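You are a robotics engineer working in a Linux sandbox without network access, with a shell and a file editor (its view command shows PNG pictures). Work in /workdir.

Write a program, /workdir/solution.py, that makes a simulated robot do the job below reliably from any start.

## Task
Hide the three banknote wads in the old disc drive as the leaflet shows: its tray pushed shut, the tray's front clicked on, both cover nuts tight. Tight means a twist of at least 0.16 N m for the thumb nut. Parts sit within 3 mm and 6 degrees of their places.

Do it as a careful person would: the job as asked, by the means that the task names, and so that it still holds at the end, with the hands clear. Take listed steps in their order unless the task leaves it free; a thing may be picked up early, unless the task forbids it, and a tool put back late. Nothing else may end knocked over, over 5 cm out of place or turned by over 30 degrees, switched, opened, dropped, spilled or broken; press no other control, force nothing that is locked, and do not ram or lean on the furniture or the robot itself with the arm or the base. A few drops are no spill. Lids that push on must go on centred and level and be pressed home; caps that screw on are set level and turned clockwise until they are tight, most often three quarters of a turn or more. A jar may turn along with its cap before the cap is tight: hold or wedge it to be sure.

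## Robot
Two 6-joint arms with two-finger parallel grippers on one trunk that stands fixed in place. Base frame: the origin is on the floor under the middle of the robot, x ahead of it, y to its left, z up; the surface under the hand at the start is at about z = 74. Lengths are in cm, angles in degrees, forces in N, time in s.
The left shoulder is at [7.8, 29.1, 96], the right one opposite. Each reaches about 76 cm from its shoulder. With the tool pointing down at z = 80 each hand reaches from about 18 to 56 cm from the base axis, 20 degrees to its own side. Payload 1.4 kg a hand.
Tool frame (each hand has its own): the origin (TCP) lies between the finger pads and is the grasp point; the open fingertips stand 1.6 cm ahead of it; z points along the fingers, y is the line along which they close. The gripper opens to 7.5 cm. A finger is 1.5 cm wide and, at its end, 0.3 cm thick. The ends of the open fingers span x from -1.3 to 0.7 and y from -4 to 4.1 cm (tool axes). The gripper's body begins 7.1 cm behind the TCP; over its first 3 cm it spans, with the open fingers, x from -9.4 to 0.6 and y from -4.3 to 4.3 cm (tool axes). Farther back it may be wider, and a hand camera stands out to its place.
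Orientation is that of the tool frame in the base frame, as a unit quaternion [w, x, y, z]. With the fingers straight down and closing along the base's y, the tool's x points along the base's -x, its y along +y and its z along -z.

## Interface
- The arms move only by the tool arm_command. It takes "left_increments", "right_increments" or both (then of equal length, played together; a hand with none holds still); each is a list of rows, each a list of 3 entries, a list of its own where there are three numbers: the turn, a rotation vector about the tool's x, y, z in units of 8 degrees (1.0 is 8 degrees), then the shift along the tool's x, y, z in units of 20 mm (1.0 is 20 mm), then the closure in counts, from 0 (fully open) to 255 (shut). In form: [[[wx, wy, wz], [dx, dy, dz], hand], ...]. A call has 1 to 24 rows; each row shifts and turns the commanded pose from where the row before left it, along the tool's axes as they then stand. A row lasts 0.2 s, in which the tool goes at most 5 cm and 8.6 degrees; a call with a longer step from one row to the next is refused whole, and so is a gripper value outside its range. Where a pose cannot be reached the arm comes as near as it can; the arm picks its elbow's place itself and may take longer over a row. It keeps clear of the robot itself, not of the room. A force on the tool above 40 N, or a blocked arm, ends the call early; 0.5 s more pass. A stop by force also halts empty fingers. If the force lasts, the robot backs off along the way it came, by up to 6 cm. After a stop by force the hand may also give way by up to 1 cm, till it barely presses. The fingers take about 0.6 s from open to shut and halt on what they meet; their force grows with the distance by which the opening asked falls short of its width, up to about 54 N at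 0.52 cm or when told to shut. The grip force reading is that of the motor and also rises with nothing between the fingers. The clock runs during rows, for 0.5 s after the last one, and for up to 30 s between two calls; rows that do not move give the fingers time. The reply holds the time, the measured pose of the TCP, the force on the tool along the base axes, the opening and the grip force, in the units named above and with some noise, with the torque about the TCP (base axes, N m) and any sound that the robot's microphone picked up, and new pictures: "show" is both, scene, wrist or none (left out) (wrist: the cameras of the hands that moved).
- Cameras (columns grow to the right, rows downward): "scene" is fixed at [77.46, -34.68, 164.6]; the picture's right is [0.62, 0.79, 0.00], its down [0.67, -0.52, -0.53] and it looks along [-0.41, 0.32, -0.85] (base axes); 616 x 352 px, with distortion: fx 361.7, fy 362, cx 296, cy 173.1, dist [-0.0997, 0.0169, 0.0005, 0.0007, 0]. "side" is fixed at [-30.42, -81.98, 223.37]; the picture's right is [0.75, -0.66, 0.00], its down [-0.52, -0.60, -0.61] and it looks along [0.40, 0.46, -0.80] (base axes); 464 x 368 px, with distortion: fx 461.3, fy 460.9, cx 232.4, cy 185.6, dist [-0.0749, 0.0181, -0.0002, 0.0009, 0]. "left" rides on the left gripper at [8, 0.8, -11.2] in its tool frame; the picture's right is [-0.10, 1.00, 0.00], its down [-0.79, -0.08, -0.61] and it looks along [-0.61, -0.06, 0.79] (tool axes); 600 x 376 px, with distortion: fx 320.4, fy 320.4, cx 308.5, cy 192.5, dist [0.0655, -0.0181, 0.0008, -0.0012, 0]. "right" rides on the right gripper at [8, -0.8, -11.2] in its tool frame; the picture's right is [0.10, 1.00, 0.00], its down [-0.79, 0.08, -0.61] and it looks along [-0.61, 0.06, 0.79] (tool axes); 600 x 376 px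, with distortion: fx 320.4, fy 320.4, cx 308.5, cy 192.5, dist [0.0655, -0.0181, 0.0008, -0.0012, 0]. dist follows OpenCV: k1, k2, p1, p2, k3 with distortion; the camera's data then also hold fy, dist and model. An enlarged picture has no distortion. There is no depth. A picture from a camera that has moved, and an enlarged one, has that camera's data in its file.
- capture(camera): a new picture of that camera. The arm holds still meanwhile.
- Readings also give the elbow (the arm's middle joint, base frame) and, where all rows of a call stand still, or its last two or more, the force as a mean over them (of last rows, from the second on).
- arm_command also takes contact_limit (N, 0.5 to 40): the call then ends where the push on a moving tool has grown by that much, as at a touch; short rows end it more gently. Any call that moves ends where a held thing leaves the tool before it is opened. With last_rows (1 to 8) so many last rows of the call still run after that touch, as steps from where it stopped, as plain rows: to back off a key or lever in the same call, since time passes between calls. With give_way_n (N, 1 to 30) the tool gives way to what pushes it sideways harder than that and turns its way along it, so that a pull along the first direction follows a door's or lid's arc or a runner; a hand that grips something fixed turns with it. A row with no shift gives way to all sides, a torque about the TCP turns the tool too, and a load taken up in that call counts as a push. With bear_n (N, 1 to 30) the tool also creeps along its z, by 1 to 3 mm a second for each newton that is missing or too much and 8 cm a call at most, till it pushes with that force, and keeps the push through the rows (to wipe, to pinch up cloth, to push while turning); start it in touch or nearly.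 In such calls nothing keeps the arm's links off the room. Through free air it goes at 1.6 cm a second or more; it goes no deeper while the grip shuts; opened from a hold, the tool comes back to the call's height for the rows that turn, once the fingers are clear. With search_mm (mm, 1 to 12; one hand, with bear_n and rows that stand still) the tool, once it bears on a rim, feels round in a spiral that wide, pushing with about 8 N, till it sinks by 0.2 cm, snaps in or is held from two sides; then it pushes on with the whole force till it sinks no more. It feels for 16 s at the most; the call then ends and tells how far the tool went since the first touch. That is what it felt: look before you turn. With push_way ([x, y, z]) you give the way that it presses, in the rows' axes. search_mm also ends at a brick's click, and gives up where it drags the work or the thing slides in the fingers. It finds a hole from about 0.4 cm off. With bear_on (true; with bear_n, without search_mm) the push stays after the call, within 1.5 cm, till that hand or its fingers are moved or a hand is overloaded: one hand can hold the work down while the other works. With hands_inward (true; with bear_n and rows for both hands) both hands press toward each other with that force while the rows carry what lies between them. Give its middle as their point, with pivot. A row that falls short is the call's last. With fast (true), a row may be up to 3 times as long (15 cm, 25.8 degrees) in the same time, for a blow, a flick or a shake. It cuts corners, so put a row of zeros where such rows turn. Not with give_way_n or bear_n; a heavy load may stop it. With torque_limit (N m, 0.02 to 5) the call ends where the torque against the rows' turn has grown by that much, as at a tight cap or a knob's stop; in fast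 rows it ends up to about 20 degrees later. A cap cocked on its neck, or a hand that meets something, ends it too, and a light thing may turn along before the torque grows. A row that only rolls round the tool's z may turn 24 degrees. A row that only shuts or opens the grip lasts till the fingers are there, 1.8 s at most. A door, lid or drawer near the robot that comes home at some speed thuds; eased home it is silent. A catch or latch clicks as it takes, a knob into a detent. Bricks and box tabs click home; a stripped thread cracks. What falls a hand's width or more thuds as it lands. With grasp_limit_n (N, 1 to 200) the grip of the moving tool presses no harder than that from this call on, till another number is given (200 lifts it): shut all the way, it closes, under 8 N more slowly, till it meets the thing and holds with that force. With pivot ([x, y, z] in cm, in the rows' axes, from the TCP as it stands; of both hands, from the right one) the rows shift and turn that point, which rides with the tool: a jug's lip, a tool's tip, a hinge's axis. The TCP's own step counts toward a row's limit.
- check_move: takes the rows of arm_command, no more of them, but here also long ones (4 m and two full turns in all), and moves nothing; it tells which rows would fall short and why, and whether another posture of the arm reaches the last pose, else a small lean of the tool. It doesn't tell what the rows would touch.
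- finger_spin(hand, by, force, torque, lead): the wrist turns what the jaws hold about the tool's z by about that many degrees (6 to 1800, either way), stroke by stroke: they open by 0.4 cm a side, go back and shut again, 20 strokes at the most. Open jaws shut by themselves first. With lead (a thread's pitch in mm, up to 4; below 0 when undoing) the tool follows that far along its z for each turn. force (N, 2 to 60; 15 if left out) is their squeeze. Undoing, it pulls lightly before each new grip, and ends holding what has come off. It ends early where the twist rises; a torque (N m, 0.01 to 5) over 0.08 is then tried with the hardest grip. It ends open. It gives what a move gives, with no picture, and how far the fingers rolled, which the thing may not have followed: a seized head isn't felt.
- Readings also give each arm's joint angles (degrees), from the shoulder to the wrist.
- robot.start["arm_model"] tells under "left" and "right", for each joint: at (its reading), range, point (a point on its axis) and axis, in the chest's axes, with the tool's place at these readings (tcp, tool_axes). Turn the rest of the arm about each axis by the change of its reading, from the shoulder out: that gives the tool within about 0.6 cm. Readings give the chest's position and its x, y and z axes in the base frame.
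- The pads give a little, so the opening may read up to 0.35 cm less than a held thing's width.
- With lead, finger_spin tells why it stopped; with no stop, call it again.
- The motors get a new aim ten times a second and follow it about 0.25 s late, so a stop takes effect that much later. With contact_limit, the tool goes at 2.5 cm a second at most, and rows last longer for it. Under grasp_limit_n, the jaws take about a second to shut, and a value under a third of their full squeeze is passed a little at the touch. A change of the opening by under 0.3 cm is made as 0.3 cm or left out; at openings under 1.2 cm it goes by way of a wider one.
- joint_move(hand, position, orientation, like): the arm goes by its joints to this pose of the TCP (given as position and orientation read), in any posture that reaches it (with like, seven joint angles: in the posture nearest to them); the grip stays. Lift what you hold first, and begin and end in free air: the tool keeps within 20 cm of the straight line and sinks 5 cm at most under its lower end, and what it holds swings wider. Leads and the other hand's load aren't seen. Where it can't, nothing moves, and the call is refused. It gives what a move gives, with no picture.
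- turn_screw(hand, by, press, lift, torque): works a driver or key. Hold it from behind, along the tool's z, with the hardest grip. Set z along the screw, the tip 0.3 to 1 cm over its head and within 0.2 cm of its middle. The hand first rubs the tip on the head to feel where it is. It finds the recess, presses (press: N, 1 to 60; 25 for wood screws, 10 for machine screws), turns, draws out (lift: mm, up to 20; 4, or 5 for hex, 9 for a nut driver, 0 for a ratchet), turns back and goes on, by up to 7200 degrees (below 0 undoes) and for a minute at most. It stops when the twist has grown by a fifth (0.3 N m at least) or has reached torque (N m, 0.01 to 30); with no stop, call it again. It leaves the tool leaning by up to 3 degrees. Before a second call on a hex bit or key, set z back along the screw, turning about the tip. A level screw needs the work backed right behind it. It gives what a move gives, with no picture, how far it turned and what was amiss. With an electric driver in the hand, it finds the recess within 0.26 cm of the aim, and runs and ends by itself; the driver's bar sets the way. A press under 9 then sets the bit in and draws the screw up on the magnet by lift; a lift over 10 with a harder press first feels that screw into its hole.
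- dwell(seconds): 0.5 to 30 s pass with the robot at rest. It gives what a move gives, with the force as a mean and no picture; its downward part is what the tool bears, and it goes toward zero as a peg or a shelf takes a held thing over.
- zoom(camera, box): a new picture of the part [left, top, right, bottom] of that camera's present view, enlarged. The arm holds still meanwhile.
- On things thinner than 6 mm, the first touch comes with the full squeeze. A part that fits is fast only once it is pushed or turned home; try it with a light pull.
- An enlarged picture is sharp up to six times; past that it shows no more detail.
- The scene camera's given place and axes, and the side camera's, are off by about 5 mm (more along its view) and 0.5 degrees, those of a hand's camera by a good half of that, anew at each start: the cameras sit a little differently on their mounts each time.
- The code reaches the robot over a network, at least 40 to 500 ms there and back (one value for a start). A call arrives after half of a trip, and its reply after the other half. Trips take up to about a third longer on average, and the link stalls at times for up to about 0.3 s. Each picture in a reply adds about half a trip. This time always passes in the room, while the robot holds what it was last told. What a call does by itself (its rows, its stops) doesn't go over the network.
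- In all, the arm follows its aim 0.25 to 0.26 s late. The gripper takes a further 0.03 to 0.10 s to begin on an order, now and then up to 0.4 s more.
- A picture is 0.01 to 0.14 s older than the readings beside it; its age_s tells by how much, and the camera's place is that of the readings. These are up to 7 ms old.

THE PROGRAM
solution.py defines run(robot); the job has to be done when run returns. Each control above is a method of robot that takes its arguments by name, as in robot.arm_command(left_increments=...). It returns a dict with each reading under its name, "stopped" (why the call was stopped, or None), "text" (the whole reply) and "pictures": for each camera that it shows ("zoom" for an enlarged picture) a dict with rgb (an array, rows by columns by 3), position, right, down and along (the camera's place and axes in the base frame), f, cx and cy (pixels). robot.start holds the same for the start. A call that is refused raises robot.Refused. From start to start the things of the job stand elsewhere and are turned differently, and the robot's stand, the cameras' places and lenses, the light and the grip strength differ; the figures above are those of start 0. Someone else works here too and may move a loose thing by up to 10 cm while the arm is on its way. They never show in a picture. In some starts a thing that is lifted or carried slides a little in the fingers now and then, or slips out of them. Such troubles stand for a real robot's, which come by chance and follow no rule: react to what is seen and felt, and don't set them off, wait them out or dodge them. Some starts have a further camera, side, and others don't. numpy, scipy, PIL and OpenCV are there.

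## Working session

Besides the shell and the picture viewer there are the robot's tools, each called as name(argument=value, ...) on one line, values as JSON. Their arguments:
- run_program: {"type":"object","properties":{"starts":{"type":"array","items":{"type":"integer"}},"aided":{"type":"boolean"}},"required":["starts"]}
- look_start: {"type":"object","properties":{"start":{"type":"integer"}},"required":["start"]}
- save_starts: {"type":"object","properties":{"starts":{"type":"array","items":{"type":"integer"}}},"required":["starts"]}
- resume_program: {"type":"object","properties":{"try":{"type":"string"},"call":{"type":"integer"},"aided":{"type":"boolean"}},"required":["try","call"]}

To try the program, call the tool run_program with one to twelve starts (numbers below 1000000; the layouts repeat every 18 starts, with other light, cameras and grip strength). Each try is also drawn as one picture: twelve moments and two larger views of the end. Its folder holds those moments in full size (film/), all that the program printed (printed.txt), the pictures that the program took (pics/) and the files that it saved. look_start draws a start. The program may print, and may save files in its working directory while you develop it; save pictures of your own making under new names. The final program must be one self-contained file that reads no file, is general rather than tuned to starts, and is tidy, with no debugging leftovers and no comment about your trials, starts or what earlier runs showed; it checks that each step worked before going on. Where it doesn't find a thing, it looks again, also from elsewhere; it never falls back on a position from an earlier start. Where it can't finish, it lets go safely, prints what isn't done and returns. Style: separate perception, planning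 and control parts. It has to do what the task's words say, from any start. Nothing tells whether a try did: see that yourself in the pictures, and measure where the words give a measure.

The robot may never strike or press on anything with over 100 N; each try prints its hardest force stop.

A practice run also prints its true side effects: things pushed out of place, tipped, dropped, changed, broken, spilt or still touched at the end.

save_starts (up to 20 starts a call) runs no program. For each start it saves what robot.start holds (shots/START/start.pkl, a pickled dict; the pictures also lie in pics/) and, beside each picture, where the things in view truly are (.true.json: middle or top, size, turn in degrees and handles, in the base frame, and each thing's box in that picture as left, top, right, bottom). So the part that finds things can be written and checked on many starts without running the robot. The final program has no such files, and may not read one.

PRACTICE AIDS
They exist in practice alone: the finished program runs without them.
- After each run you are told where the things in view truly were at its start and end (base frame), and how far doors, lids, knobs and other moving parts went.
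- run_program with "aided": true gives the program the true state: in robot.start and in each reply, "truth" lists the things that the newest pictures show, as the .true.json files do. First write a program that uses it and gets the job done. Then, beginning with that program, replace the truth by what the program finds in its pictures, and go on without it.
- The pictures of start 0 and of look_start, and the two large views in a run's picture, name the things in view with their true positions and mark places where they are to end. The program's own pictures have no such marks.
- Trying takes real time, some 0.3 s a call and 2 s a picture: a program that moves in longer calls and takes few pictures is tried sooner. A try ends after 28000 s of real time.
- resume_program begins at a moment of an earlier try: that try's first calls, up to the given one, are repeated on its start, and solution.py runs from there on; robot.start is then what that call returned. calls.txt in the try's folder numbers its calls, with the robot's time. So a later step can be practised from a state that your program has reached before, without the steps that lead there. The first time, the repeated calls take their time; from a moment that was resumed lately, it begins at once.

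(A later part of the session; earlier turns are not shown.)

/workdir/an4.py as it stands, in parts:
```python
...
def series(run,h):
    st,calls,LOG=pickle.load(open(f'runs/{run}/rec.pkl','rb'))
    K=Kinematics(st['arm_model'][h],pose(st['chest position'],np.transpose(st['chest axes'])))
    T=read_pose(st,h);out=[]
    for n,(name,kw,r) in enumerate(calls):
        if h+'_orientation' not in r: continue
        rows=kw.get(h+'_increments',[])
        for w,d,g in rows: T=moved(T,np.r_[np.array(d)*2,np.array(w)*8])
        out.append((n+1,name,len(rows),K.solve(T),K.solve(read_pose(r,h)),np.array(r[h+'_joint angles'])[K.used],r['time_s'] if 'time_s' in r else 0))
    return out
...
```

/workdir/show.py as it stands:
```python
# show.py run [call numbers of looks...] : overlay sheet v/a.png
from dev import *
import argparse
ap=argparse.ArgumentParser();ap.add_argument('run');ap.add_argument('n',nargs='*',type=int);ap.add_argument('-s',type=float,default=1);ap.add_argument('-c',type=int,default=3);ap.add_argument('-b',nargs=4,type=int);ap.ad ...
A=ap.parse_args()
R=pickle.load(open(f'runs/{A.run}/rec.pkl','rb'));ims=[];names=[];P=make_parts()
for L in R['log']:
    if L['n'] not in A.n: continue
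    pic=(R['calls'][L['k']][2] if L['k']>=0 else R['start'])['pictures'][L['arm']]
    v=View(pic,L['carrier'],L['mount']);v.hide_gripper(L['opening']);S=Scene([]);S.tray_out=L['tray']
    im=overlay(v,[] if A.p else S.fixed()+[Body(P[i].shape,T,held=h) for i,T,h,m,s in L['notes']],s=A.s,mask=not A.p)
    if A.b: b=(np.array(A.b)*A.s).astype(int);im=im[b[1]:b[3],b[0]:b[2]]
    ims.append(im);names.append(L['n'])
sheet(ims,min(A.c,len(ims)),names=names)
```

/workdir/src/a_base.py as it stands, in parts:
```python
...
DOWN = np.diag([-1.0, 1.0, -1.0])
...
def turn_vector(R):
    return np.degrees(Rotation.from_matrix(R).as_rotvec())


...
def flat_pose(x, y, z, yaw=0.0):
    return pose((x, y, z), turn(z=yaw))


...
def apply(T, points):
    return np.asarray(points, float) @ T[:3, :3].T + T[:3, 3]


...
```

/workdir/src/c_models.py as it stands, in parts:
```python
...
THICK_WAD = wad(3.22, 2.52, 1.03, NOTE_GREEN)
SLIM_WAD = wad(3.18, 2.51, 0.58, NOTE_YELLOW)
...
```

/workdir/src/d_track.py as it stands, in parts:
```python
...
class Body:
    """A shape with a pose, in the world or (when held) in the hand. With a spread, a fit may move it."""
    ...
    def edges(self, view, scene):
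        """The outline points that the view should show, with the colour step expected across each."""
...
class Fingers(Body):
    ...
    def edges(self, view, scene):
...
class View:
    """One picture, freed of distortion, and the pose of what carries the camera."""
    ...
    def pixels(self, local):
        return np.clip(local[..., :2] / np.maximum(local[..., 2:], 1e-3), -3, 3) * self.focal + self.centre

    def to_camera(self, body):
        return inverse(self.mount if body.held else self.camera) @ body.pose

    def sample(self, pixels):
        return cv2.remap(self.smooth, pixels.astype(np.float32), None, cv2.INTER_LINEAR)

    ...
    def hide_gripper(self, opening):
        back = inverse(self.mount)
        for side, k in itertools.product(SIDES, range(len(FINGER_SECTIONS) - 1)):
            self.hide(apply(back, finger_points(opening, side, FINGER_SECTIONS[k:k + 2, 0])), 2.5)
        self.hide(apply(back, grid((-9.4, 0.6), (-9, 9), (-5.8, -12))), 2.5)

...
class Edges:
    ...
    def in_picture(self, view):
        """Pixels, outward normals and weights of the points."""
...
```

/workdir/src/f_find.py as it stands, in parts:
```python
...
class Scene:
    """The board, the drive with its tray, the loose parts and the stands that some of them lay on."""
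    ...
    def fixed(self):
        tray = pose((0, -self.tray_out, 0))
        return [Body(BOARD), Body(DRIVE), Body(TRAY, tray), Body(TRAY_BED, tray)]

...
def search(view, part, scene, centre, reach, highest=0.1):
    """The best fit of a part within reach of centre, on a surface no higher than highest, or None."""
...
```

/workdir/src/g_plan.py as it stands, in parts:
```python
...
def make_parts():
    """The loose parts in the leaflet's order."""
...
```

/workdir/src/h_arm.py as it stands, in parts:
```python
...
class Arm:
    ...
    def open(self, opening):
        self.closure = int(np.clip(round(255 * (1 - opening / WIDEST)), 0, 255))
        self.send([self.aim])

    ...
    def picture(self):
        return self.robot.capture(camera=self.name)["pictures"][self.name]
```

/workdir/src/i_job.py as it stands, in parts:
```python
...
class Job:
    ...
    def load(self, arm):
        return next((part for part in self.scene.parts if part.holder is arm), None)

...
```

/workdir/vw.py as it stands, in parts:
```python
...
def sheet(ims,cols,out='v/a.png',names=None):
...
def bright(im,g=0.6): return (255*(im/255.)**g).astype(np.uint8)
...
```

run_program(starts=[12])

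```text
start 12: the program ran to its end; ended at 279 s after 242 calls; force stops 0; side effects: none; picture: runs/015_start12/film.png
truly, at the start (base frame, cm): green banknote wad middle [28.7, 23.5, 75.3], turned 134.0 degrees; green banknote wad middle [30.6, 14.5, 75.3], turned -90.0 degrees; dummy circuit card middle [47.3, -40.5, 76.1], turned -90.0 degrees; slim banknote wad middle [32.3, -40.0, 75.8], turned -90.0 degrees; drive cover middle [45.3, 18.1, 76.1], turned -90.0 degrees; tray front middle [29.2, -7.0, 75.6], turned 180.0 degrees; thumb nut middle [29.3, -20.5, 75.5], turned -90.0 degrees; thumb nut middle [29.3, -26.5, 75.5], turned -90.0 degrees; old drive tray middle [43.3, -22.8, 78.0], slid to 12.5 (shut 0.0, open 12.5); blue parts board middle [39.8, -10.0, 74.8], turned -90.0 degrees; old disc drive middle [43.3, -7.0, 77.3], turned -90.0 degrees; disc drive leaflet middle [70.6, -10.9, 87.3], turned -86.0 degrees
truly, at the end (base frame, cm): green banknote wad middle [33.1, 9.6, 75.3], turned 9.0 degrees; green banknote wad middle [47.3, -10.6, 75.6], turned -87.0 degrees; dummy circuit card middle [52.6, -39.6, 76.1], turned -87.0 degrees; slim banknote wad middle [37.6, -39.9, 75.8], turned -87.0 degrees; drive cover middle [47.6, 18.9, 76.1], turned -87.0 degrees; tray front middle [32.9, -7.3, 75.6], turned -178.0 degrees; thumb nut middle [33.6, -20.5, 75.5], turned -87.0 degrees; thumb nut middle [33.9, -26.5, 75.5], turned -87.0 degrees; old drive tray middle [47.9, -22.0, 78.0], slid to 12.5 (shut 0.0, open 12.5); blue parts board middle [43.6, -9.5, 74.8], turned -87.0 degrees; old disc drive middle [47.0, -6.3, 77.3], turned -87.0 degrees
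truly, parts that move: old drive tray slides from 0 (shut) to 125 (open) mm: 125 at the start, 125 to 125 on the way, 125 at the end
 [-0.11 -4.41 2.70 y0.2 t175.4] 0.15 4.09 3 -> True (2) [ 0.08  0.04  0.21 -0.02 -0.12 -0.09]
 201        look right FAILED 0.08 [0. 0. 0. 0. 0. 0.] 
 206        settle [-0.11 -4.41 2.70 y0.2 t175.4] 0.06 4.09 -> True (5) [-0.03 -0.01  0.   -0.17  0.49 -0.31]
 207        look right FAILED 0.09 [0. 0. 0. 0. 0. 0.] 
 212      lower [-0.11 -4.41 1.75 y0.2 t175.4] 4.09 -> 0.90 (5) [-0.06  0.02 -0.9  -0.36  0.4   0.09]
 213      release thick wad 5.84
 217      look right FAILED 0.12 [0. 0. 0. 0. 0. 0.] 
 217    carry thick wad
 217      transfer thick wad -> (<right p0 h-0 w5.04> [0.00 -4.40 0.26 y-0.0 t0.0] True) (0) 
 217      pick thick wad <right p0 h-0 w5.04>
 220        look right FAILED 0.13 [0. 0. 0. 0. 0. 0.] 
 220      pick  -> False (3) 
 220      transfer thick wad -> (<right p0 h-0 w5.04> [0.00 -4.40 0.26 y-0.0 t0.0] True) (0) 
 220      pick thick wad <right p0 h-0 w5.04>
 223        look right FAILED 0.14 [0. 0. 0. 0. 0. 0.] 
 223      pick  -> False (3) 
 223      transfer thick wad -> (<right p0 h-0 w5.04> [0.00 -4.40 0.26 y-0.0 t0.0] True) (0) 
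 223      pick thick wad <right p0 h-0 w5.04>
 226        look right FAILED 0.14 [0. 0. 0. 0. 0. 0.] 
 226      pick  -> False (3) 
 226      transfer thick wad -> (<right p0 h-0 w5.04> [0.00 -4.40 0.26 y-0.0 t0.0] True) (0) 
 226      pick thick wad <right p0 h-0 w5.04>
 229        look right FAILED 0.15 [0. 0. 0. 0. 0. 0.] 
 229      pick  -> False (3) 
 229      transfer thick wad -> (<right p0 h-0 w5.04> [0.00 -4.40 0.26 y-0.0 t0.0] True) (0) 
 229      pick thick wad <right p0 h-0 w5.04>
 232        look right FAILED 0.14 [0. 0. 0. 0. 0. 0.] 
 232      pick  -> False (3) 
 232      transfer thick wad -> (<right p0 h-0 w5.04> [0.00 -4.40 0.26 y-0.0 t0.0] True) (0) 
 232      pick thick wad <right p0 h-0 w5.04>
 235        look right FAILED 0.13 [0. 0. 0. 0. 0. 0.] 
 235      pick  -> False (3) 
 235      transfer thick wad -> (<right p0 h-0 w5.04> [0.00 -4.40 0.26 y-0.0 t0.0] True) (0) 
 235      pick thick wad <right p0 h-0 w5.04>
 238        look right FAILED 0.14 [0. 0. 0. 0. 0. 0.] 
 238      pick  -> False (3) 
 238      transfer thick wad -> (<right p0 h-0 w5.04> [0.00 -4.40 0.26 y-0.0 t0.0] True) (0) 
 238      pick thick wad <right p0 h-0 w5.04>
 241        look right FAILED 0.13 [0. 0. 0. 0. 0. 0.] 
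 241      pick  -> False (3) 
Stopped: the thick wad could not be picked up. Not done: first thick wad into its pocket; second thick wad into its pocket
 241  clear_hands 
===== end 242 cpu 55
```

```bash
cd /workdir; head -70 runs/015_start12/printed.txt | cut -c1-260
```

```text
   0  look left 0.75 [ 0.24  0.23 -0.42  3.8   3.21 -0.22] 
   0  look right 0.79 [-0.26 -1.4  -0.08 -0.09 -1.42  2.96] 
===== 0 finding the parts call 0 cpu 4
   0  survey 
   0    view_from (-11 20 0) 33
   2      look left 0.69 [-0.14 -0.08 -0.15 -0.07  0.24 -0.24] 
   2    view_from  -> View (2) 
   2    view_from (-11 -22 0) 33
   4      look right 0.77 [-0.03  0.11  0.01  0.22 -0.07  0.17] 
   4    view_from  -> View (2) 
   4    find (View View View View) cover Scene (-3.50 -3) (20 42) -> True (0) ('[1.95 25.18 -0.01 y-0.1 t0.8]', array([ 0.25, -0.23], dtype=float32))
   4    find (View View View View) circuit card Scene (-3.50 -3) (20 42) -> True (0) ('[4.13 -33.64 0.49 y-0.0 t0.1]', array([-0.45, -0.59], dtype=float32))
   4    find (View View View View) thick wad Scene (-3.50 -3) (20 42) -> True (0) ('[-14.67 30.56 0.13 y-135.5 t0.4]', array([ 0.13, -0.5 ], dtype=float32))
   4    find (View View View View) thick wad Scene (-3.50 -3) (20 42) -> True (0) ('[-12.64 21.59 -0.09 y-0.1 t0.2]', array([ 0.11, -0.54], dtype=float32))
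   4    find (View View View View) slim wad Scene (-3.50 -3) (20 42) -> True (0) ('[-10.91 -33.16 0.49 y0.1 t0.4]', array([ 0.23, -0.5 ], dtype=float32))
   4    find (View View View View) tray front Scene (-3.50 -3) (20 42) -> True (0) ('[-14.25 0.15 0.91 y179.9 t0.6]', array([ 0.14, -0.24], dtype=float32))
   4    find (View View View View) thumb nut Scene (-3.50 -3) (20 42) -> True (0) ('[-14.05 -19.50 -0.02 y-0.0 t0.0]', array([ 0.41, -1.46], dtype=float32))
   4    find (View View View View) thumb nut Scene (-3.50 -3) (20 42) -> True (0) ('[-14.05 -13.51 -0.01 y0.0 t0.1]', array([ 0.39, -1.51], dtype=float32))
===== 1 first thick wad into its pocket call 4 cpu 39
   4  seat thick wad
   4    carry thick wad
   4      transfer thick wad -> (<right p10 h-0 w5.04> [0.00 -4.40 0.26 y-0.0 t0.0] True) (0) 
   4      pick thick wad <right p10 h-0 w5.04>
   8        look right 0.83 [-0.38 -0.19 -0.57 -0.73  0.15  0.15] wad:0.93/55[-12.75 21.56 0.11 y0.1 t0.6] wad:0.91/55 front:0.78/12 cover:0.94/69
  10        look right 0.80 [-0.08  0.07 -0.03 -0.04 -0.1   0.16] wad:0.94/56[-12.76 21.54 0.13 y0.0 t0.8] wad:0.91/57 cover:0.88/25
  12        settle [-12.93 21.54 3.55 y0.0 t170.7] 0.15 -> True (1) [-0.03 -0.04  0.14 -0.17  0.06  0.02]
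  14        look right 0.79 [-0.04 -0.01  0.   -0.04  0.05  0.03] wad:0.95/57[-12.74 21.55 0.11 y0.0 t0.7] wad:0.89/57 cover:0.87/23
  15        settle [-12.91 21.54 1.93 y0.0 t170.6] 0.09 2.00 -> True (1) [ 0.04 -0.03  0.09 -0.08  0.01  0.01]
  16        shut 15 -> None (1) (5.07, 11.0)
  18        look right 0.76 [-0.02 -0.04 -0.14 -0.11  0.05  0.01] wad*:0.94/40[-12.81 21.46 2.03 y-0.0 t0.9] wad:0.91/57 cover:0.83/25
  18      pick  -> True (14) 
  18    carry  -> (<right p10 h-0 w5.04> [0.00 -4.40 0.26 y-0.0 t0.0]) (14) 
  18    put thick wad <right p10 h-0 w5.04> [0.00 -4.40 0.26 y-0.0 t0.0] [[0.   0.   2.2 ] [0.   0.   0.85]]
  18      bring thick wad [0.00 -4.40 0.26 y-0.0 t0.0] [[0.   0.   2.2 ] [0.   0.   0.85]]
  20        look right 0.84 [ 0.06  0.02  0.1  -0.1  -0.14  0.17] wad*:0.45/39[0.11 -4.55 3.59 y0.1 t9.3] cover:0.60/7
  22        settle [-0.22 -4.41 4.18 y-0.0 t170.1] 0.15 4.09 3 -> True (2) [-0.02  0.07  0.17  0.12  0.02 -0.1 ]
  23        look right 0.83 [-0.02 -0.02  0.02  0.03 -0.07 -0.  ] wad*:0.35/40[0.01 -4.49 2.31 y0.1 t0.2] cover:0.64/6
  24        settle [-0.22 -4.41 2.83 y-0.0 t170.1] 0.15 4.09 3 -> True (1) [ 0.06 -0.14 -0.1   0.02  0.18  0.06]
  25        look right 0.82 [ 0.12 -0.16 -0.   -0.07 -0.04 -0.18] wad*:0.52/40[0.14 -4.42 1.14 y-0.3 t1.1]
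  35        settle [-0.26 -4.41 2.91 y0.0 t171.0] 0.06 4.09 -> False (10) [ 0.01  0.09  0.06 -0.1  -0.04  0.16]
  36        look right 0.83 [-0.04  0.14  0.03  0.12 -0.03  0.22] wad*:0.47/40[-0.07 -4.35 1.11 y0.1 t0.4]
  38        settle [-0.25 -4.40 2.88 y-0.0 t170.7] 0.06 4.09 -> True (2) [-0.05  0.   -0.01 -0.2   0.05 -0.04]
  39        look right 0.84 [-0.03  0.02 -0.01 -0.04  0.05  0.05] wad*:0.49/40[0.01 -4.38 1.12 y0.1 t0.2]
  50      lower [-0.24 -4.40 1.92 y-0.1 t170.6] 4.09 -> 0.11 (11) [-0.01 -0.1  -0.11 -0.23 -0.14 -0.16]
  50      release thick wad 5.84
  54      look right 0.79 [ 0.01  0.04 -0.01  0.06 -0.02  0.06] wad:0.42/52[0.03 -4.40 0.30 y-0.0 t0.1] cover:0.58/7
  54      find (View) thick wad Scene [ 0.04 -4.37] 12 0.77 -> False (0) ('[0.04 -4.37 0.27 y-0.0 t0.2]', array([ 0.11, -0.54], dtype=float32))
  54    carry thick wad
  54      recover thick wad
  54        view_from (0.04 -4.37 0) 30
  57          look right 0.80 [ 0.03  0.    0.03  0.08 -0.15 -0.12] card:0.57/65 cover:0.89/61
  57        view_from  -> View (3) 
  57        find (View) thick wad Scene [ 0.04 -4.37] (14 21) 5 -> False (0) ('[0.04 -4.37 0.27 y-0.0 t0.2]', array([ 0.11, -0.54], dtype=float32))
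  57        view_from (-12 0 0) 30
  60          look left 0.79 [ 0.02  0.27 -0.42  0.94  0.29  0.04] card:0.83/47 front:0.89/62 cover:0.93/55 nut:0.81/32 nut:0.87/27
  60        view_from  -> View (3) 
  60        find (View) thick wad Scene [-12   0] (14 21) 5 -> False (0) ('[0.04 -4.37 0.27 y-0.0 t0.2]', array([ 0.11, -0.54], dtype=float32))
  60        view_from (-12 24 0) 30
  62          look left 0.73 [ 0.02 -0.14 -0.04 -0.28 -0.01  0.11] wad:0.87/48 front:0.92/37 cover:0.95/75
  62        view_from  -> View (2) 
  62        find (View) thick wad Scene [-12  24] (14 21) 5 -> True (0) ('[-14.70 30.52 0.25 y-135.7 t2.5]', array([ 0.11, -0.54], dtype=float32))
  62      transfer thick wad -> (<left p0 h180 w5.04> [-13.00 17.00 0.00 y90.0 t0.0] False) (0) 
  62      pick thick wad <left p0 h180 w5.04>
  65        look left 0.87 [ 0.16 -0.06  0.03 -0.1  -0.09  0.11] wad:0.89/54[-14.69 30.52 0.22 y-135.8 t2.3] wad:0.91/46 cover:0.92/65
  67        look left 0.85 [-0.06  0.12 -0.03  0.04  0.3   0.22] wad:0.88/55[-14.68 30.50 0.19 y-135.8 t1.6] wad:0.89/55 cover:0.84/28
  70        settle [-14.65 30.53 3.52 y44.2 t178.4] 0.15 -> True (2) [ 0.14  0.02 -0.01  0.11 -0.04  0.1 ]
  72        look left 0.86 [ 0.09 -0.06  0.04 -0.08 -0.01 -0.01] wad:0.89/55[-14.69 30.52 0.16 y-135.7 t1.2] wad:0.91/55 cover:0.86/19
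  76        settle [-14.66 30.54 1.89 y44.3 t178.8] 0.09 2.00 -> True (4) [ 0.04 -0.02 -0.01  0.13 -0.31  0.05]
  77        shut 15 -> None (1) (5.07, 11.6)
  79        look left 0.70 [ 0.   -0.02 -0.03 -0.03  0.05  0.05] wad*:0.78/25[-14.64 30.54 2.63 y-135.6 t0.9] wad:0.02/16 cover:0.92/45
```

View /workdir/runs/015_start12/film.png

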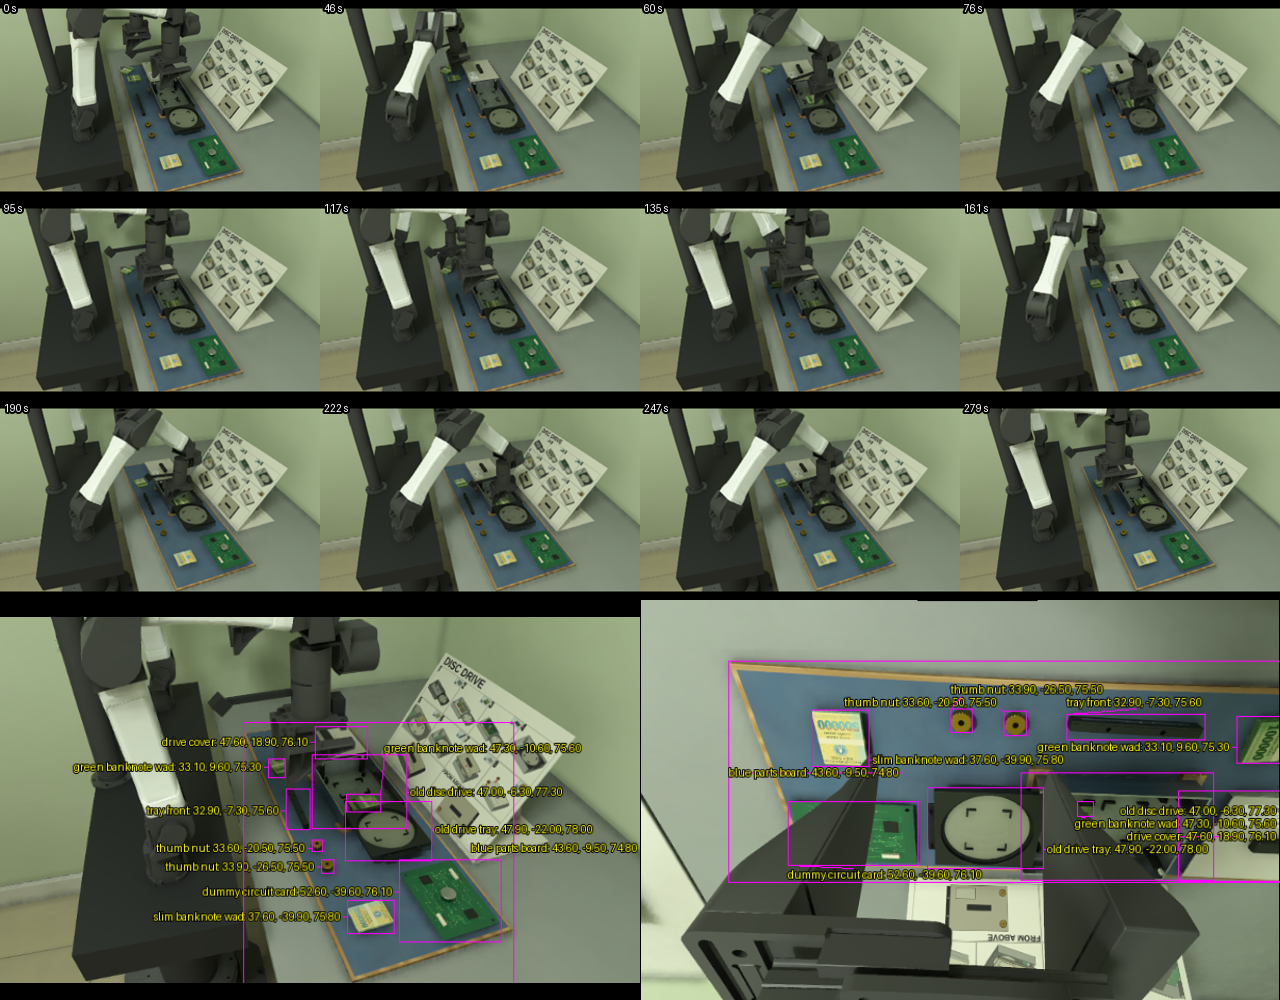

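```bash
cd /workdir && sed -n 70,135p runs/015_start12/printed.txt | cut -c1-240; python3 show.py 015_start12 18 20 23 39 54 57 -c 2
```

```text
  79        look left 0.70 [ 0.   -0.02 -0.03 -0.03  0.05  0.05] wad*:0.78/25[-14.64 30.54 2.63 y-135.6 t0.9] wad:0.02/16 cover:0.92/45
  79      pick  -> True (17) 
  82      look left 0.72 [ 0.08  0.21 -0.06  0.63  0.21  0.2 ] wad*:0.92/37[-13.22 17.26 1.86 y90.0 t0.6] front:0.27/3 cover:0.87/24
  89      lower [-13.01 17.05 1.60 y-90.1 t178.8] 0 0.50 -> 0.18 (6) [ 0.01  0.05 -0.18 -0.04 -0.13  0.22]
  89      release thick wad 5.84
  93      look left 0.84 [-0.02 -0.08  0.01  0.03 -0.01 -0.04] wad:0.94/54[-12.93 17.13 0.21 y89.8 t0.4] front:0.60/8 cover:0.91/25
  93      transfer thick wad -> (<right p5 h-0 w5.04> [0.00 -4.40 0.26 y-0.0 t0.0] True) (0) 
  93      pick thick wad <right p5 h-0 w5.04>
  98        look right 0.72 [-0.03  0.05 -0.1  -0.31 -0.08 -0.02] wad:0.93/54[-12.90 17.03 0.13 y89.7 t0.3] wad:0.01/39 cover:0.87/67
 100        look right 0.76 [-0.06  0.06 -0.   -0.    0.07  0.18] wad:0.95/55[-12.88 17.01 0.12 y89.6 t0.4] wad:0.01/18 cover:0.84/42
 101        settle [-12.87 16.92 3.50 y89.6 t175.1] 0.15 -> True (0) [ 0.1   0.1   0.02  0.18 -0.21 -0.14]
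 103        look right 0.84 [ 0.01 -0.03 -0.   -0.02 -0.04  0.03] wad:0.95/56[-12.88 17.02 0.11 y89.5 t0.5] wad:0.00/6 cover:0.84/26
 104        settle [-12.86 16.92 1.89 y89.5 t175.1] 0.09 2.00 -> True (1) [ 0.08  0.01 -0.09  0.04 -0.03 -0.17]
 105        shut 15 -> None (1) (5.07, 13.8)
 107        look right 0.66 [-0.    0.02  0.    0.03 -0.01  0.04] wad*:0.93/38[-12.95 16.84 2.39 y89.5 t0.8] wad:0.00/16 cover:0.83/49
 107      pick  -> True (14) 
 107    carry  -> (<right p5 h-0 w5.04> [0.00 -4.40 0.26 y-0.0 t0.0]) (53) 
 107    put thick wad <right p5 h-0 w5.04> [0.00 -4.40 0.26 y-0.0 t0.0] [[0.   0.   2.2 ] [0.   0.   0.85]]
 107      bring thick wad [0.00 -4.40 0.26 y-0.0 t0.0] [[0.   0.   2.2 ] [0.   0.   0.85]]
 108        STOPPED stopped in row 5 (right hand): the held thing left the tool; the commanded pose is now the measured one
 109        look right 0.71 [-0.06 -0.02 -0.01 -0.03  0.1   0.05] wad*:0.03/34[-12.39 16.10 6.49 y86.6 t1.2] wad:0.00/20 cover:0.89/72
 112        settle [-0.11 -4.41 4.05 y0.2 t175.4] 0.15 4.09 3 -> False (3) [  4.02   1.68  -1.06   3.15 -10.29   0.78]
 113        look right FAILED 0.06 [0. 0. 0. 0. 0. 0.] 
 116        settle [-0.11 -4.41 2.70 y0.2 t175.4] 0.15 4.09 3 -> False (3) [ 3.98  1.62 -2.37  3.65 -9.31 -0.24]
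 117        look right FAILED 0.08 [0. 0. 0. 0. 0. 0.] 
 127        settle [-0.11 -4.41 2.70 y0.2 t175.4] 0.06 4.09 -> False (10) [ 3.93  1.74 -2.34  3.65 -9.19 -0.09]
 128        look right FAILED 0.06 [0. 0. 0. 0. 0. 0.] 
 138        settle [-0.11 -4.41 2.70 y0.2 t175.4] 0.06 4.09 -> False (10) [ 3.94  1.64 -2.33  3.66 -9.09 -0.17]
 139        look right FAILED 0.06 [0. 0. 0. 0. 0. 0.] 
 149        settle [-0.11 -4.41 2.70 y0.2 t175.4] 0.06 4.09 -> False (10) [ 3.93  1.71 -2.33  3.67 -9.09 -0.21]
 173      lower [-0.11 -4.41 1.75 y0.2 t175.4] 4.09 -> 3.68 (24) [ 3.62  1.54 -3.68  3.48 -8.72 -0.1 ]
 174      bring thick wad [0.00 -4.40 0.26 y-0.0 t0.0] [[0.   0.   0.85]]
 176        look right FAILED 0.12 [0. 0. 0. 0. 0. 0.] 
 178        settle [-0.11 -4.41 2.70 y0.2 t175.4] 0.15 4.09 3 -> True (2) [ 0.1   0.03  0.09 -0.1  -0.28  0.  ]
 179        look right FAILED 0.09 [0. 0. 0. 0. 0. 0.] 
 184        settle [-0.11 -4.41 2.70 y0.2 t175.4] 0.06 4.09 -> True (5) [ 0.04  0.04  0.05 -0.11 -0.09 -0.09]
 185        look right FAILED 0.06 [0. 0. 0. 0. 0. 0.] 
 195      lower [-0.11 -4.41 1.75 y0.2 t175.4] 4.09 -> 0.57 (10) [ 0.03  0.06 -0.57  0.09 -0.31 -0.14]
 196      bring thick wad [0.00 -4.40 0.26 y-0.0 t0.0] [[0.   0.   0.85]]
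 198        look right FAILED 0.11 [0. 0. 0. 0. 0. 0.] 
 200        settle [-0.11 -4.41 2.70 y0.2 t175.4] 0.15 4.09 3 -> True (2) [ 0.08  0.04  0.21 -0.02 -0.12 -0.09]
 201        look right FAILED 0.08 [0. 0. 0. 0. 0. 0.] 
 206        settle [-0.11 -4.41 2.70 y0.2 t175.4] 0.06 4.09 -> True (5) [-0.03 -0.01  0.   -0.17  0.49 -0.31]
 207        look right FAILED 0.09 [0. 0. 0. 0. 0. 0.] 
 212      lower [-0.11 -4.41 1.75 y0.2 t175.4] 4.09 -> 0.90 (5) [-0.06  0.02 -0.9  -0.36  0.4   0.09]
 213      release thick wad 5.84
 217      look right FAILED 0.12 [0. 0. 0. 0. 0. 0.] 
 217    carry thick wad
 217      transfer thick wad -> (<right p0 h-0 w5.04> [0.00 -4.40 0.26 y-0.0 t0.0] True) (0) 
 217      pick thick wad <right p0 h-0 w5.04>
 220        look right FAILED 0.13 [0. 0. 0. 0. 0. 0.] 
 220      pick  -> False (3) 
 220      transfer thick wad -> (<right p0 h-0 w5.04> [0.00 -4.40 0.26 y-0.0 t0.0] True) (0) 
 220      pick thick wad <right p0 h-0 w5.04>
 223        look right FAILED 0.14 [0. 0. 0. 0. 0. 0.] 
 223      pick  -> False (3) 
 223      transfer thick wad -> (<right p0 h-0 w5.04> [0.00 -4.40 0.26 y-0.0 t0.0] True) (0) 
 223      pick thick wad <right p0 h-0 w5.04>
 226        look right FAILED 0.14 [0. 0. 0. 0. 0. 0.] 
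 226      pick  -> False (3) 
 226      transfer thick wad -> (<right p0 h-0 w5.04> [0.00 -4.40 0.26 y-0.0 t0.0] True) (0) 
 226      pick thick wad <right p0 h-0 w5.04>
 229        look right FAILED 0.15 [0. 0. 0. 0. 0. 0.] 
 229      pick  -> False (3) 
 229      transfer thick wad -> (<right p0 h-0 w5.04> [0.00 -4.40 0.26 y-0.0 t0.0] True) (0) 
 229      pick thick wad <right p0 h-0 w5.04>
```

View /workdir/v/a.png

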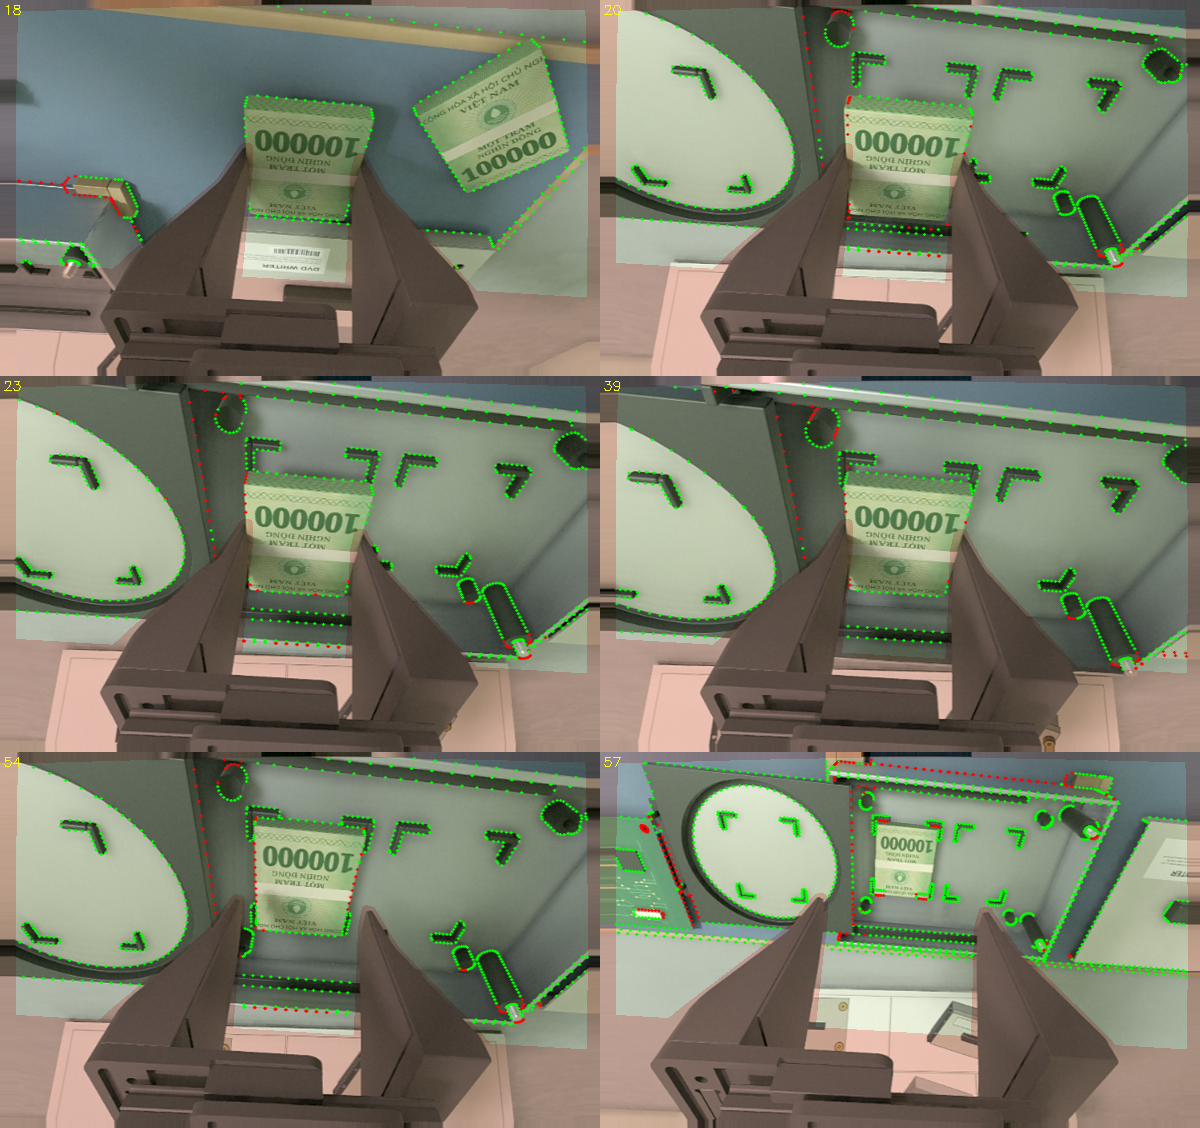

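```bash
cd /workdir && cat > path.py <<'EOF'
from dev import *
R=pickle.load(open(f'runs/{sys.argv[1]}/rec.pkl','rb'));a,b=int(sys.argv[2]),int(sys.argv[3])
for n,name,T,q,aim,op in R['path']:
    if a<=n<=b:
        r=R['calls'][n-R['base']-1][2]
        print(n,name[0],T[:3,3],turn_vector(T[:3,:3]@DOWN.T),'lag',aim-q,'q',q.round(1),op,r[name+'_contact_force'],r[name+'_wrist_torque'],r[name+'_grip_force'])
EOF
python3 path.py 015_start12 20 52; cat > t_edge.py <<'EOF'
from dev import *
R=pickle.load(open(f'runs/015_start12/rec.pkl','rb'));P=make_parts()
for L in R['log']:
    if L['n'] not in (18,23,54): continue
    pic=R['calls'][L['k']][2]['pictures'][L['arm']];v=View(pic,L['carrier'],L['mount']);v.hide_gripper(L['opening']);S=Scene([])
    i,T,h,m,s=L['notes'][0];b=Body(P[i].shape,T,held=h);e=b.edges(v,S.fixed()+[b]);px,n,w=e.in_picture(v)
    ins,out=v.sample((px-n*2.5)[None])[0],v.sample((px+n*2.5)[None])[0];t,_,f=e.search(v,1.5)
    print(L['n'])
    for k in range(0,len(px),4):print(e.points[k],ins[k].round(),out[k].round(),e.contrast[k],'%.2f'%(f[k]/w[k]),'%.1f'%((t[k]-px[k])@n[k]))
EOF
python3 t_edge.py; python3 - <<'EOF'
import pickle
R=pickle.load(open('/workdir/runs/015_start12/rec.pkl','rb'))
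print(R['calls'][107][2]['text']); print(R['calls'][107][2].keys())
EOF
```

```text
21 r [-0.5  -4.48  4.03] [-0.32 -9.47 -0.07] lag [-0.03  0.78  0.26 -0.55 -0.57  0.23] q [25.2 42.4 90.2 39.9 93.8 28.2] 5.07 [0.8, -0.4, 2.0] [-0.04, 0.02, 0.01] 11.7
22 r [-0.19 -4.48  4.01] [-0.05 -9.94  0.1 ] lag [-0.14 -0.96 -0.35 -0.19 -0.3  -0.18] q [25.  42.4 90.1 39.4 93.7 27.9] 5.07 [-0.9, -0.8, -0.7] [-0.02, -0.03, -0.02] 11.1
24 r [-0.27 -4.27  2.94] [  0.03 -10.1   -0.07] lag [-0.07  0.98  0.41 -0.22 -0.4   0.11] q [25.3 43.6 90.8 37.4 93.7 28.3] 5.07 [0.4, -0.4, 1.2] [-0.02, 0.02, 0.01] 11.8
26 r [-0.44 -4.58  2.8 ] [ 0.17 -9.21  0.04] lag [-0.1   0.84 -0.67  0.23 -0.36 -0.23] q [25.  43.8 90.8 37.9 93.1 27.8] 5.07 [-2.5, -0.3, 1.1] [-0.03, -0.03, -0.04] 11.3
27 r [-0.34 -4.39  2.81] [ 0.04 -9.29  0.13] lag [-0.07  0.45 -0.38 -0.16 -0.34  0.19] q [25.3 44.1 90.2 38.2 93.2 27.9] 5.07 [-2.1, -0.3, -0.5] [-0.02, -0.02, -0.02] 11.6
28 r [-0.43 -4.42  2.84] [ 0.04 -9.    0.09] lag [-0.22 -0.79 -0.32 -0.09 -0.25 -0.03] q [25.2 44.  90.2 38.5 93.1 28. ] 5.07 [-2.2, -1.2, -0.5] [-0.02, -0.03, 0.01] 11.8
29 r [-0.34 -4.51  2.87] [ 0.06 -9.1  -0.05] lag [-0.15 -0.36 -0.48 -0.22 -0.04 -0.08] q [25.  44.  90.1 38.5 93.2 27.9] 5.07 [-0.6, -0.5, -0.8] [-0.02, 0.02, -0.01] 11.4
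30 r [-0.21 -4.52  2.95] [ 0.3  -9.15 -0.07] lag [ 0.14  0.17 -0.22 -0.29 -0.09  0.06] q [25.  44.1 89.9 38.5 93.  27.8] 5.07 [-3.1, -1.1, 0.3] [-0.05, -0.05, -0.01] 11.4
31 r [-0.34 -4.39  2.82] [-0.03 -9.08  0.06] lag [ 0.1   0.63 -0.17 -0.02 -0.17  0.07] q [25.3 44.3 89.9 38.6 93.3 28. ] 5.07 [-1.3, -1.0, 0.4] [-0.01, 0.02, 0.01] 11.2
32 r [-0.47 -4.37  2.86] [-0.06 -8.76  0.2 ] lag [-0.2  -0.84 -0.08 -0.34 -0.17 -0.14] q [25.3 44.2 89.8 39.  93.1 28. ] 5.07 [1.8, 1.6, -0.8] [-0.04, 0.02, -0.02] 11.2
33 r [-0.36 -4.53  2.84] [-0.15 -8.85 -0.14] lag [-0.2  -0.65 -0.23 -0.46  0.03 -0.1 ] q [25.  44.2 89.8 38.9 93.3 28.1] 5.07 [-1.4, -1.7, -1.0] [0.04, 0.0, -0.01] 11.6
34 r [-0.34 -4.44  2.86] [ 0.02 -9.    0.13] lag [-0.05 -0.76 -0.31 -0.26 -0.32 -0.18] q [25.2 44.2 89.9 38.7 93.1 27.9] 5.07 [-0.6, 0.3, -1.0] [0.0, 0.04, -0.02] 11.0
35 r [-0.28 -4.5   2.85] [ 0.19 -9.   -0.15] lag [ 0.05 -0.66 -0.22 -0.1   0.    0.18] q [25.  44.2 89.9 38.6 93.  28. ] 5.07 [0.0, -1.1, -1.0] [-0.01, -0.04, 0.01] 11.4
37 r [-0.31 -4.23  2.87] [ 0.09 -9.22  0.08] lag [-0.13 -0.32  0.05 -0.13  0.28  0.11] q [25.3 44.2 89.8 38.6 93.5 28.2] 5.07 [-2.3, -0.7, 0.3] [0.04, 0.01, 0.01] 11.2
38 r [-0.2  -4.4   2.89] [ 0.25 -9.33 -0.03] lag [-0.15 -0.5   0.    0.28  0.52 -0.04] q [25.  44.1 90.  38.4 93.4 28. ] 5.07 [0.9, 0.0, -1.5] [0.02, 0.04, -0.07] 10.6
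40 r [-0.26 -4.3   2.62] [-0.17 -9.48 -0.01] lag [-0.11  0.87  0.06 -0.22  0.18  0.1 ] q [25.3 44.5 90.1 37.9 93.8 28.3] 5.07 [-1.8, -0.4, 0.3] [0.04, -0.01, 0.06] 11.4
41 r [-0.24 -4.48  2.57] [-0.34 -9.42 -0.23] lag [-0.19  0.3   0.06 -0.02 -0.33 -0.38] q [25.1 44.5 90.2 38.  93.7 28.3] 5.07 [0.4, -0.1, 0.0] [0.02, -0.03, -0.01] 11.3
42 r [-0.28 -4.48  2.2 ] [-0.25 -9.12 -0.06] lag [-0.03  0.68  0.2  -0.52 -0.46 -0.25] q [25.1 45.1 90.1 37.7 93.4 28.1] 5.07 [-0.7, -0.2, 0.0] [-0.01, 0.03, -0.03] 11.7
43 r [-0.18 -4.43  2.2 ] [-0.14 -9.31  0.03] lag [ 0.04  0.07  0.2  -0.34 -0.38  0.18] q [25.1 45.1 90.  37.5 93.4 28. ] 5.07 [0.1, 0.1, 0.0] [0.0, 0.01, 0.04] 11.6
44 r [-0.23 -4.31  2.03] [-0.1  -9.24 -0.06] lag [-0.03  0.91  0.46 -0.52 -0.34  0.15] q [25.2 45.4 90.1 37.3 93.4 28.2] 5.07 [-2.8, -2.7, 1.5] [0.04, -0.04, 0.05] 11.3
45 r [-0.19 -4.44  2.04] [-0.01 -9.24 -0.05] lag [-0.03 -0.2   0.21  0.06  0.02 -0.1 ] q [25.  45.2 90.2 37.2 93.4 28. ] 5.07 [1.1, 0.5, 0.4] [0.02, -0.06, 0.0] 11.4
46 r [-0.19 -4.44  2.01] [ 0.   -9.29 -0.12] lag [ 0.16  1.    0.18 -0.34  0.01  0.23] q [25.1 45.3 90.3 37.1 93.4 28.1] 5.07 [-0.5, -0.6, 3.7] [0.07, -0.03, 0.01] 11.5
47 r [-0.2  -4.32  2.04] [ 0.04 -9.23 -0.01] lag [ 0.17  0.94  0.47 -0.53 -0.27  0.09] q [25.2 45.4 90.  37.3 93.3 28.1] 5.07 [-1.6, -1.3, 2.1] [0.02, -0.11, 0.01] 11.2
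48 r [-0.23 -4.3   2.01] [ 0.1  -9.26  0.08] lag [-0.05  1.15  0.43  0.01  0.27 -0.01] q [25.2 45.3 90.2 37.1 93.5 28. ] 5.07 [-0.4, -0.8, 3.5] [0.09, -0.04, 0.02] 11.8
49 r [-0.2  -4.4   2.04] [ 0.04 -9.34 -0.11] lag [-0.16  1.21  0.37  0.05  0.88 -0.05] q [25.  45.2 90.3 37.  93.6 28.1] 5.07 [-0.8, 1.4, 4.4] [0.1, -0.06, 0.01] 11.8
50 r [-0.23 -4.3   2.02] [ 0.27 -9.24  0.09] lag [-0.06  1.09  0.44 -0.14  0.54 -0.06] q [25.1 45.3 90.3 37.  93.3 28. ] 5.07 [0.7, 0.3, 3.3] [0.1, -0.09, -0.01] 11.2
51 r [-0.19 -4.37  2.03] [ 0.1  -9.25 -0.07] lag [ 0.02  0.    0.11 -0.11 -0.   -0.09] q [25.1 45.3 90.2 37.1 93.3 28.1] 5.07 [-0.9, -0.1, 0.4] [-0.02, 0.0, 0.03] 11.1
52 r [-0.2  -4.34  2.03] [ 0.1  -9.25 -0.06] lag [-0.01  0.    0.1  -0.11 -0.01 -0.12] q [25.1 45.3 90.2 37.1 93.3 28.1] 5.85 [0.2, -0.2, -0.6] [0.0, -0.03, 0.01] 0.1
18
[-2.79 -2.52  1.03] [72. 89. 47.] [32. 46. 44.] [-0.55 -0.42  0.72] 1.00 0.1
[ 2.79 -2.52  1.03] [69. 85. 46.] [56. 72. 74.] [-0.55 -0.42  0.72] 1.00 -0.2
[1.93 2.52 1.03] [41. 62. 30.] [27. 39. 33.] [-0.55 -0.42  0.72] 1.00 -0.3
[-3.22 -1.74  0.  ] [47. 73. 33.] [27. 39. 38.] [-0.55 -0.42  0.72] 1.00 0.1
[-3.22 -0.19  0.  ] [48. 72. 34.] [17. 26. 23.] [-0.55 -0.42  0.72] 1.00 0.0
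[-3.22  1.36  0.  ] [55. 81. 39.] [22. 33. 31.] [-0.55 -0.42  0.72] 1.00 0.0
[ 3.22 -1.74  1.03] [ 85. 100.  58.] [56. 64. 58.] [-0.55 -0.42  0.72] 1.00 0.0
[ 3.22 -0.19  1.03] [66. 78. 42.] [47. 55. 48.] [-0.55 -0.42  0.72] 1.00 -0.1
[3.22 1.36 1.03] [66. 83. 43.] [37. 44. 36.] [-0.55 -0.42  0.72] 1.00 -0.0
[-3.22 -2.52  0.41] [47. 71. 35.] [33. 48. 47.] [-0.55 -0.42  0.72] 1.00 -0.1
[-3.22  2.52  0.41] [55. 80. 39.] [22. 34. 29.] [-0.55 -0.42  0.72] 1.00 -0.0
23
[-2.79 -2.52  1.03] [135. 161.  96.] [39. 48. 32.] [ 0.02 -0.69  0.72] -0.00 0.0
[ 2.79 -2.52  1.03] [ 98. 119.  69.] [ 8. 14.  4.] [ 0.02 -0.69  0.72] -0.00 0.0
[1.93 2.52 1.03] [57. 80. 44.] [32. 39. 28.] [ 0.02 -0.69  0.72] 0.28 -0.4
[-3.22 -1.74  0.  ] [58. 85. 46.] [74. 81. 72.] [ 0.02 -0.69  0.72] 0.83 0.1
[-3.22 -0.19  0.  ] [52. 77. 41.] [41. 49. 38.] [ 0.02 -0.69  0.72] 0.38 0.2
[-3.22  1.36  0.  ] [64. 94. 51.] [48. 55. 42.] [ 0.02 -0.69  0.72] 0.40 0.2
[ 3.22 -1.74  1.03] [71. 85. 47.] [41. 48. 41.] [ 0.02 -0.69  0.72] 0.46 0.2
[ 3.22 -0.19  1.03] [65. 77. 41.] [40. 48. 39.] [ 0.02 -0.69  0.72] 0.46 0.3
[3.22 1.36 1.03] [68. 85. 45.] [37. 45. 35.] [ 0.02 -0.69  0.72] 0.39 0.1
[-3.22 -2.52  0.41] [56. 81. 46.] [36. 43. 31.] [ 0.02 -0.69  0.72] 0.00 0.0
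[-3.22  2.52  0.41] [60. 88. 48.] [75. 87. 66.] [ 0.02 -0.69  0.72] 0.66 -0.5
54
[-2.79 -2.52  1.03] [117. 138.  85.] [12. 20.  8.] [-0.57 -0.66 -0.48] 1.00 -0.0
[-1.07 -2.52  1.03] [139. 154.  96.] [46. 54. 39.] [ 0.02 -0.69  0.72] 0.00 0.0
[ 0.64 -2.52  1.03] [134. 148.  96.] [42. 51. 35.] [ 0.02 -0.69  0.72] -0.00 0.0
[ 2.36 -2.52  1.03] [131. 145.  91.] [15. 21.  9.] [-0.57 -0.66 -0.48] 1.00 0.3
[-1.93  2.52  1.03] [104. 145.  80.] [57. 69. 48.] [ 0.02 -0.69  0.72] 0.34 0.5
[-0.21  2.52  1.03] [124. 152.  94.] [61. 70. 50.] [ 0.02 -0.69  0.72] 0.00 0.0
[1.5  2.52 1.03] [ 96. 135.  73.] [11. 19.  9.] [-0.57 -0.66 -0.48] 1.00 0.4
[-3.22 -1.36  0.  ] [37. 55. 30.] [40. 48. 37.] [ 0.02 -0.69  0.72] 0.46 -0.0
[-3.22  0.19  0.  ] [46. 67. 38.] [76. 87. 74.] [ 0.02 -0.69  0.72] 0.71 -0.0
[ 3.22 -2.13  1.03] [129. 147.  97.] [53. 60. 52.] [ 0.02 -0.69  0.72] 0.00 0.0
[ 3.22 -0.58  1.03] [62. 76. 41.] [58. 65. 57.] [ 0.02 -0.69  0.72] 0.61 -0.0
[3.22 0.97 1.03] [77. 92. 52.] [45. 52. 42.] [ 0.02 -0.69  0.72] 0.37 -0.1
[-3.22 -2.52  0.21] [42. 58. 35.] [21. 29. 16.] [ 0.02 -0.69  0.72] 0.00 0.0
[-3.22  2.52  0.21] [42. 59. 35.] [19. 25. 16.] [ 0.02 -0.69  0.72] 0.00 0.0
time_s: 160.9
left_position: [26.3, 29.17, 100.57]
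left_orientation: [0.048, -0.002, 0.999, -0.005]
left_contact_force: [1.2, 0.5, -0.4]
left_wrist_torque: [0.02, 0.01, 0.0]
left_opening: 5.85
left_grip_force: 0.0
left_joint angles: [1.5, -10.2, 0.0, 107.3, 77.4, 89.6, 1.7]
left_elbow: [3.3, 30.08, 121.98]
right_position: [30.95, 8.57, 83.3]
right_orientation: [0.016, -0.665, 0.746, 0.034]
right_contact_force: [0.5, 1.8, -1.7]
right_wrist_torque: [-0.05, 0.02, -0.02]
right_opening: 4.05
right_grip_force: 0.1
right_joint angles: [58.3, 55.2, 0.0, 56.5, 65.3, 86.8, -25.1]
right_elbow: [18.4, -9.89, 111.1]
right joints allow a turn about the tool's z of: [150.0, -90.0]
chest position: [-0.0, 0.01, 96.01]
chest axes: [[1.0, 0.0, 0.0], [0.0, 1.0, 0.0], [0.0, 0.0, 1.0]]
stopped in row 5 (right hand): the held thing left the tool; the commanded pose is now the measured one
dict_keys(['stopped', 'text', 'time_s', 'left_position', 'left_orientation', 'left_contact_force', 'left_wrist_torque', 'left_opening', 'left_grip_force', 'left_joint angles', 'left_elbow', 'right_position', 'right_orientation', 'right_contact_force', 'right_wrist_torque', 'right_opening', 'right_grip_force', 'right_joint angles', 'right_elbow', "right joints allow a turn about the tool's z of", 'chest position', 'chest axes', 'stopped in row 5 (right hand)', 'pictures'])
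```

```bash
cd /workdir && cat > orth.py <<'EOF'
from dev import *
def view_of(R,n):
    L=[L for L in R['log'] if L['n']==n][-1]
    pic=(R['calls'][L['k']][2] if L['k']>=0 else R['start'])['pictures'][L['arm']]
    v=View(pic,L['carrier'],L['mount']);v.hide_gripper(L['opening']);return v,L
def ortho(v,b,z,xr,yr,s=50,g=.6):
    X,Y=np.meshgrid(np.arange(*xr,1/s),np.arange(*yr,1/s),indexing='ij')
    px=v.pixels(apply(v.to_camera(b),np.stack([X,Y,X*0+z],-1))).astype(np.float32)
    im=bright(np.clip(cv2.remap(v.rgb,px,None,cv2.INTER_CUBIC),0,255),g)
    for x in range(int(xr[0]),int(xr[1])+1):
        cv2.putText(im,str(x),(0,int((x-xr[0])*s)+4),0,.4,(255,255,0))
        for y in range(int(yr[0]),int(yr[1])+1): cv2.circle(im,(int((y-yr[0])*s),int((x-xr[0])*s)),1,(255,0,0),-1)
    for y in range(int(yr[0]),int(yr[1])+1): cv2.putText(im,str(y),(int((y-yr[0])*s)-4,10),0,.4,(255,255,0))
    return im
def load(run): return pickle.load(open(f'runs/{run}/rec.pkl','rb'))
EOF
python3 - <<'EOF'
from orth import *
R=load('015_start12');ims=[]
for n in (10,65):
    v,L=view_of(R,n);i,T,h,m,s=L['notes'][0];ims.append(ortho(v,Body(THICK_WAD,T,held=h),1.03,(-4,4),(-3.5,3.5)))
v,L=view_of(R,4);ims.append(ortho(v,Body(SLIM_WAD,flat_pose(-10.91,-33.16,.49)),.58,(-4,4),(-3.5,3.5)))
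sheet(ims,3)
EOF
```

```text
(no output)
```

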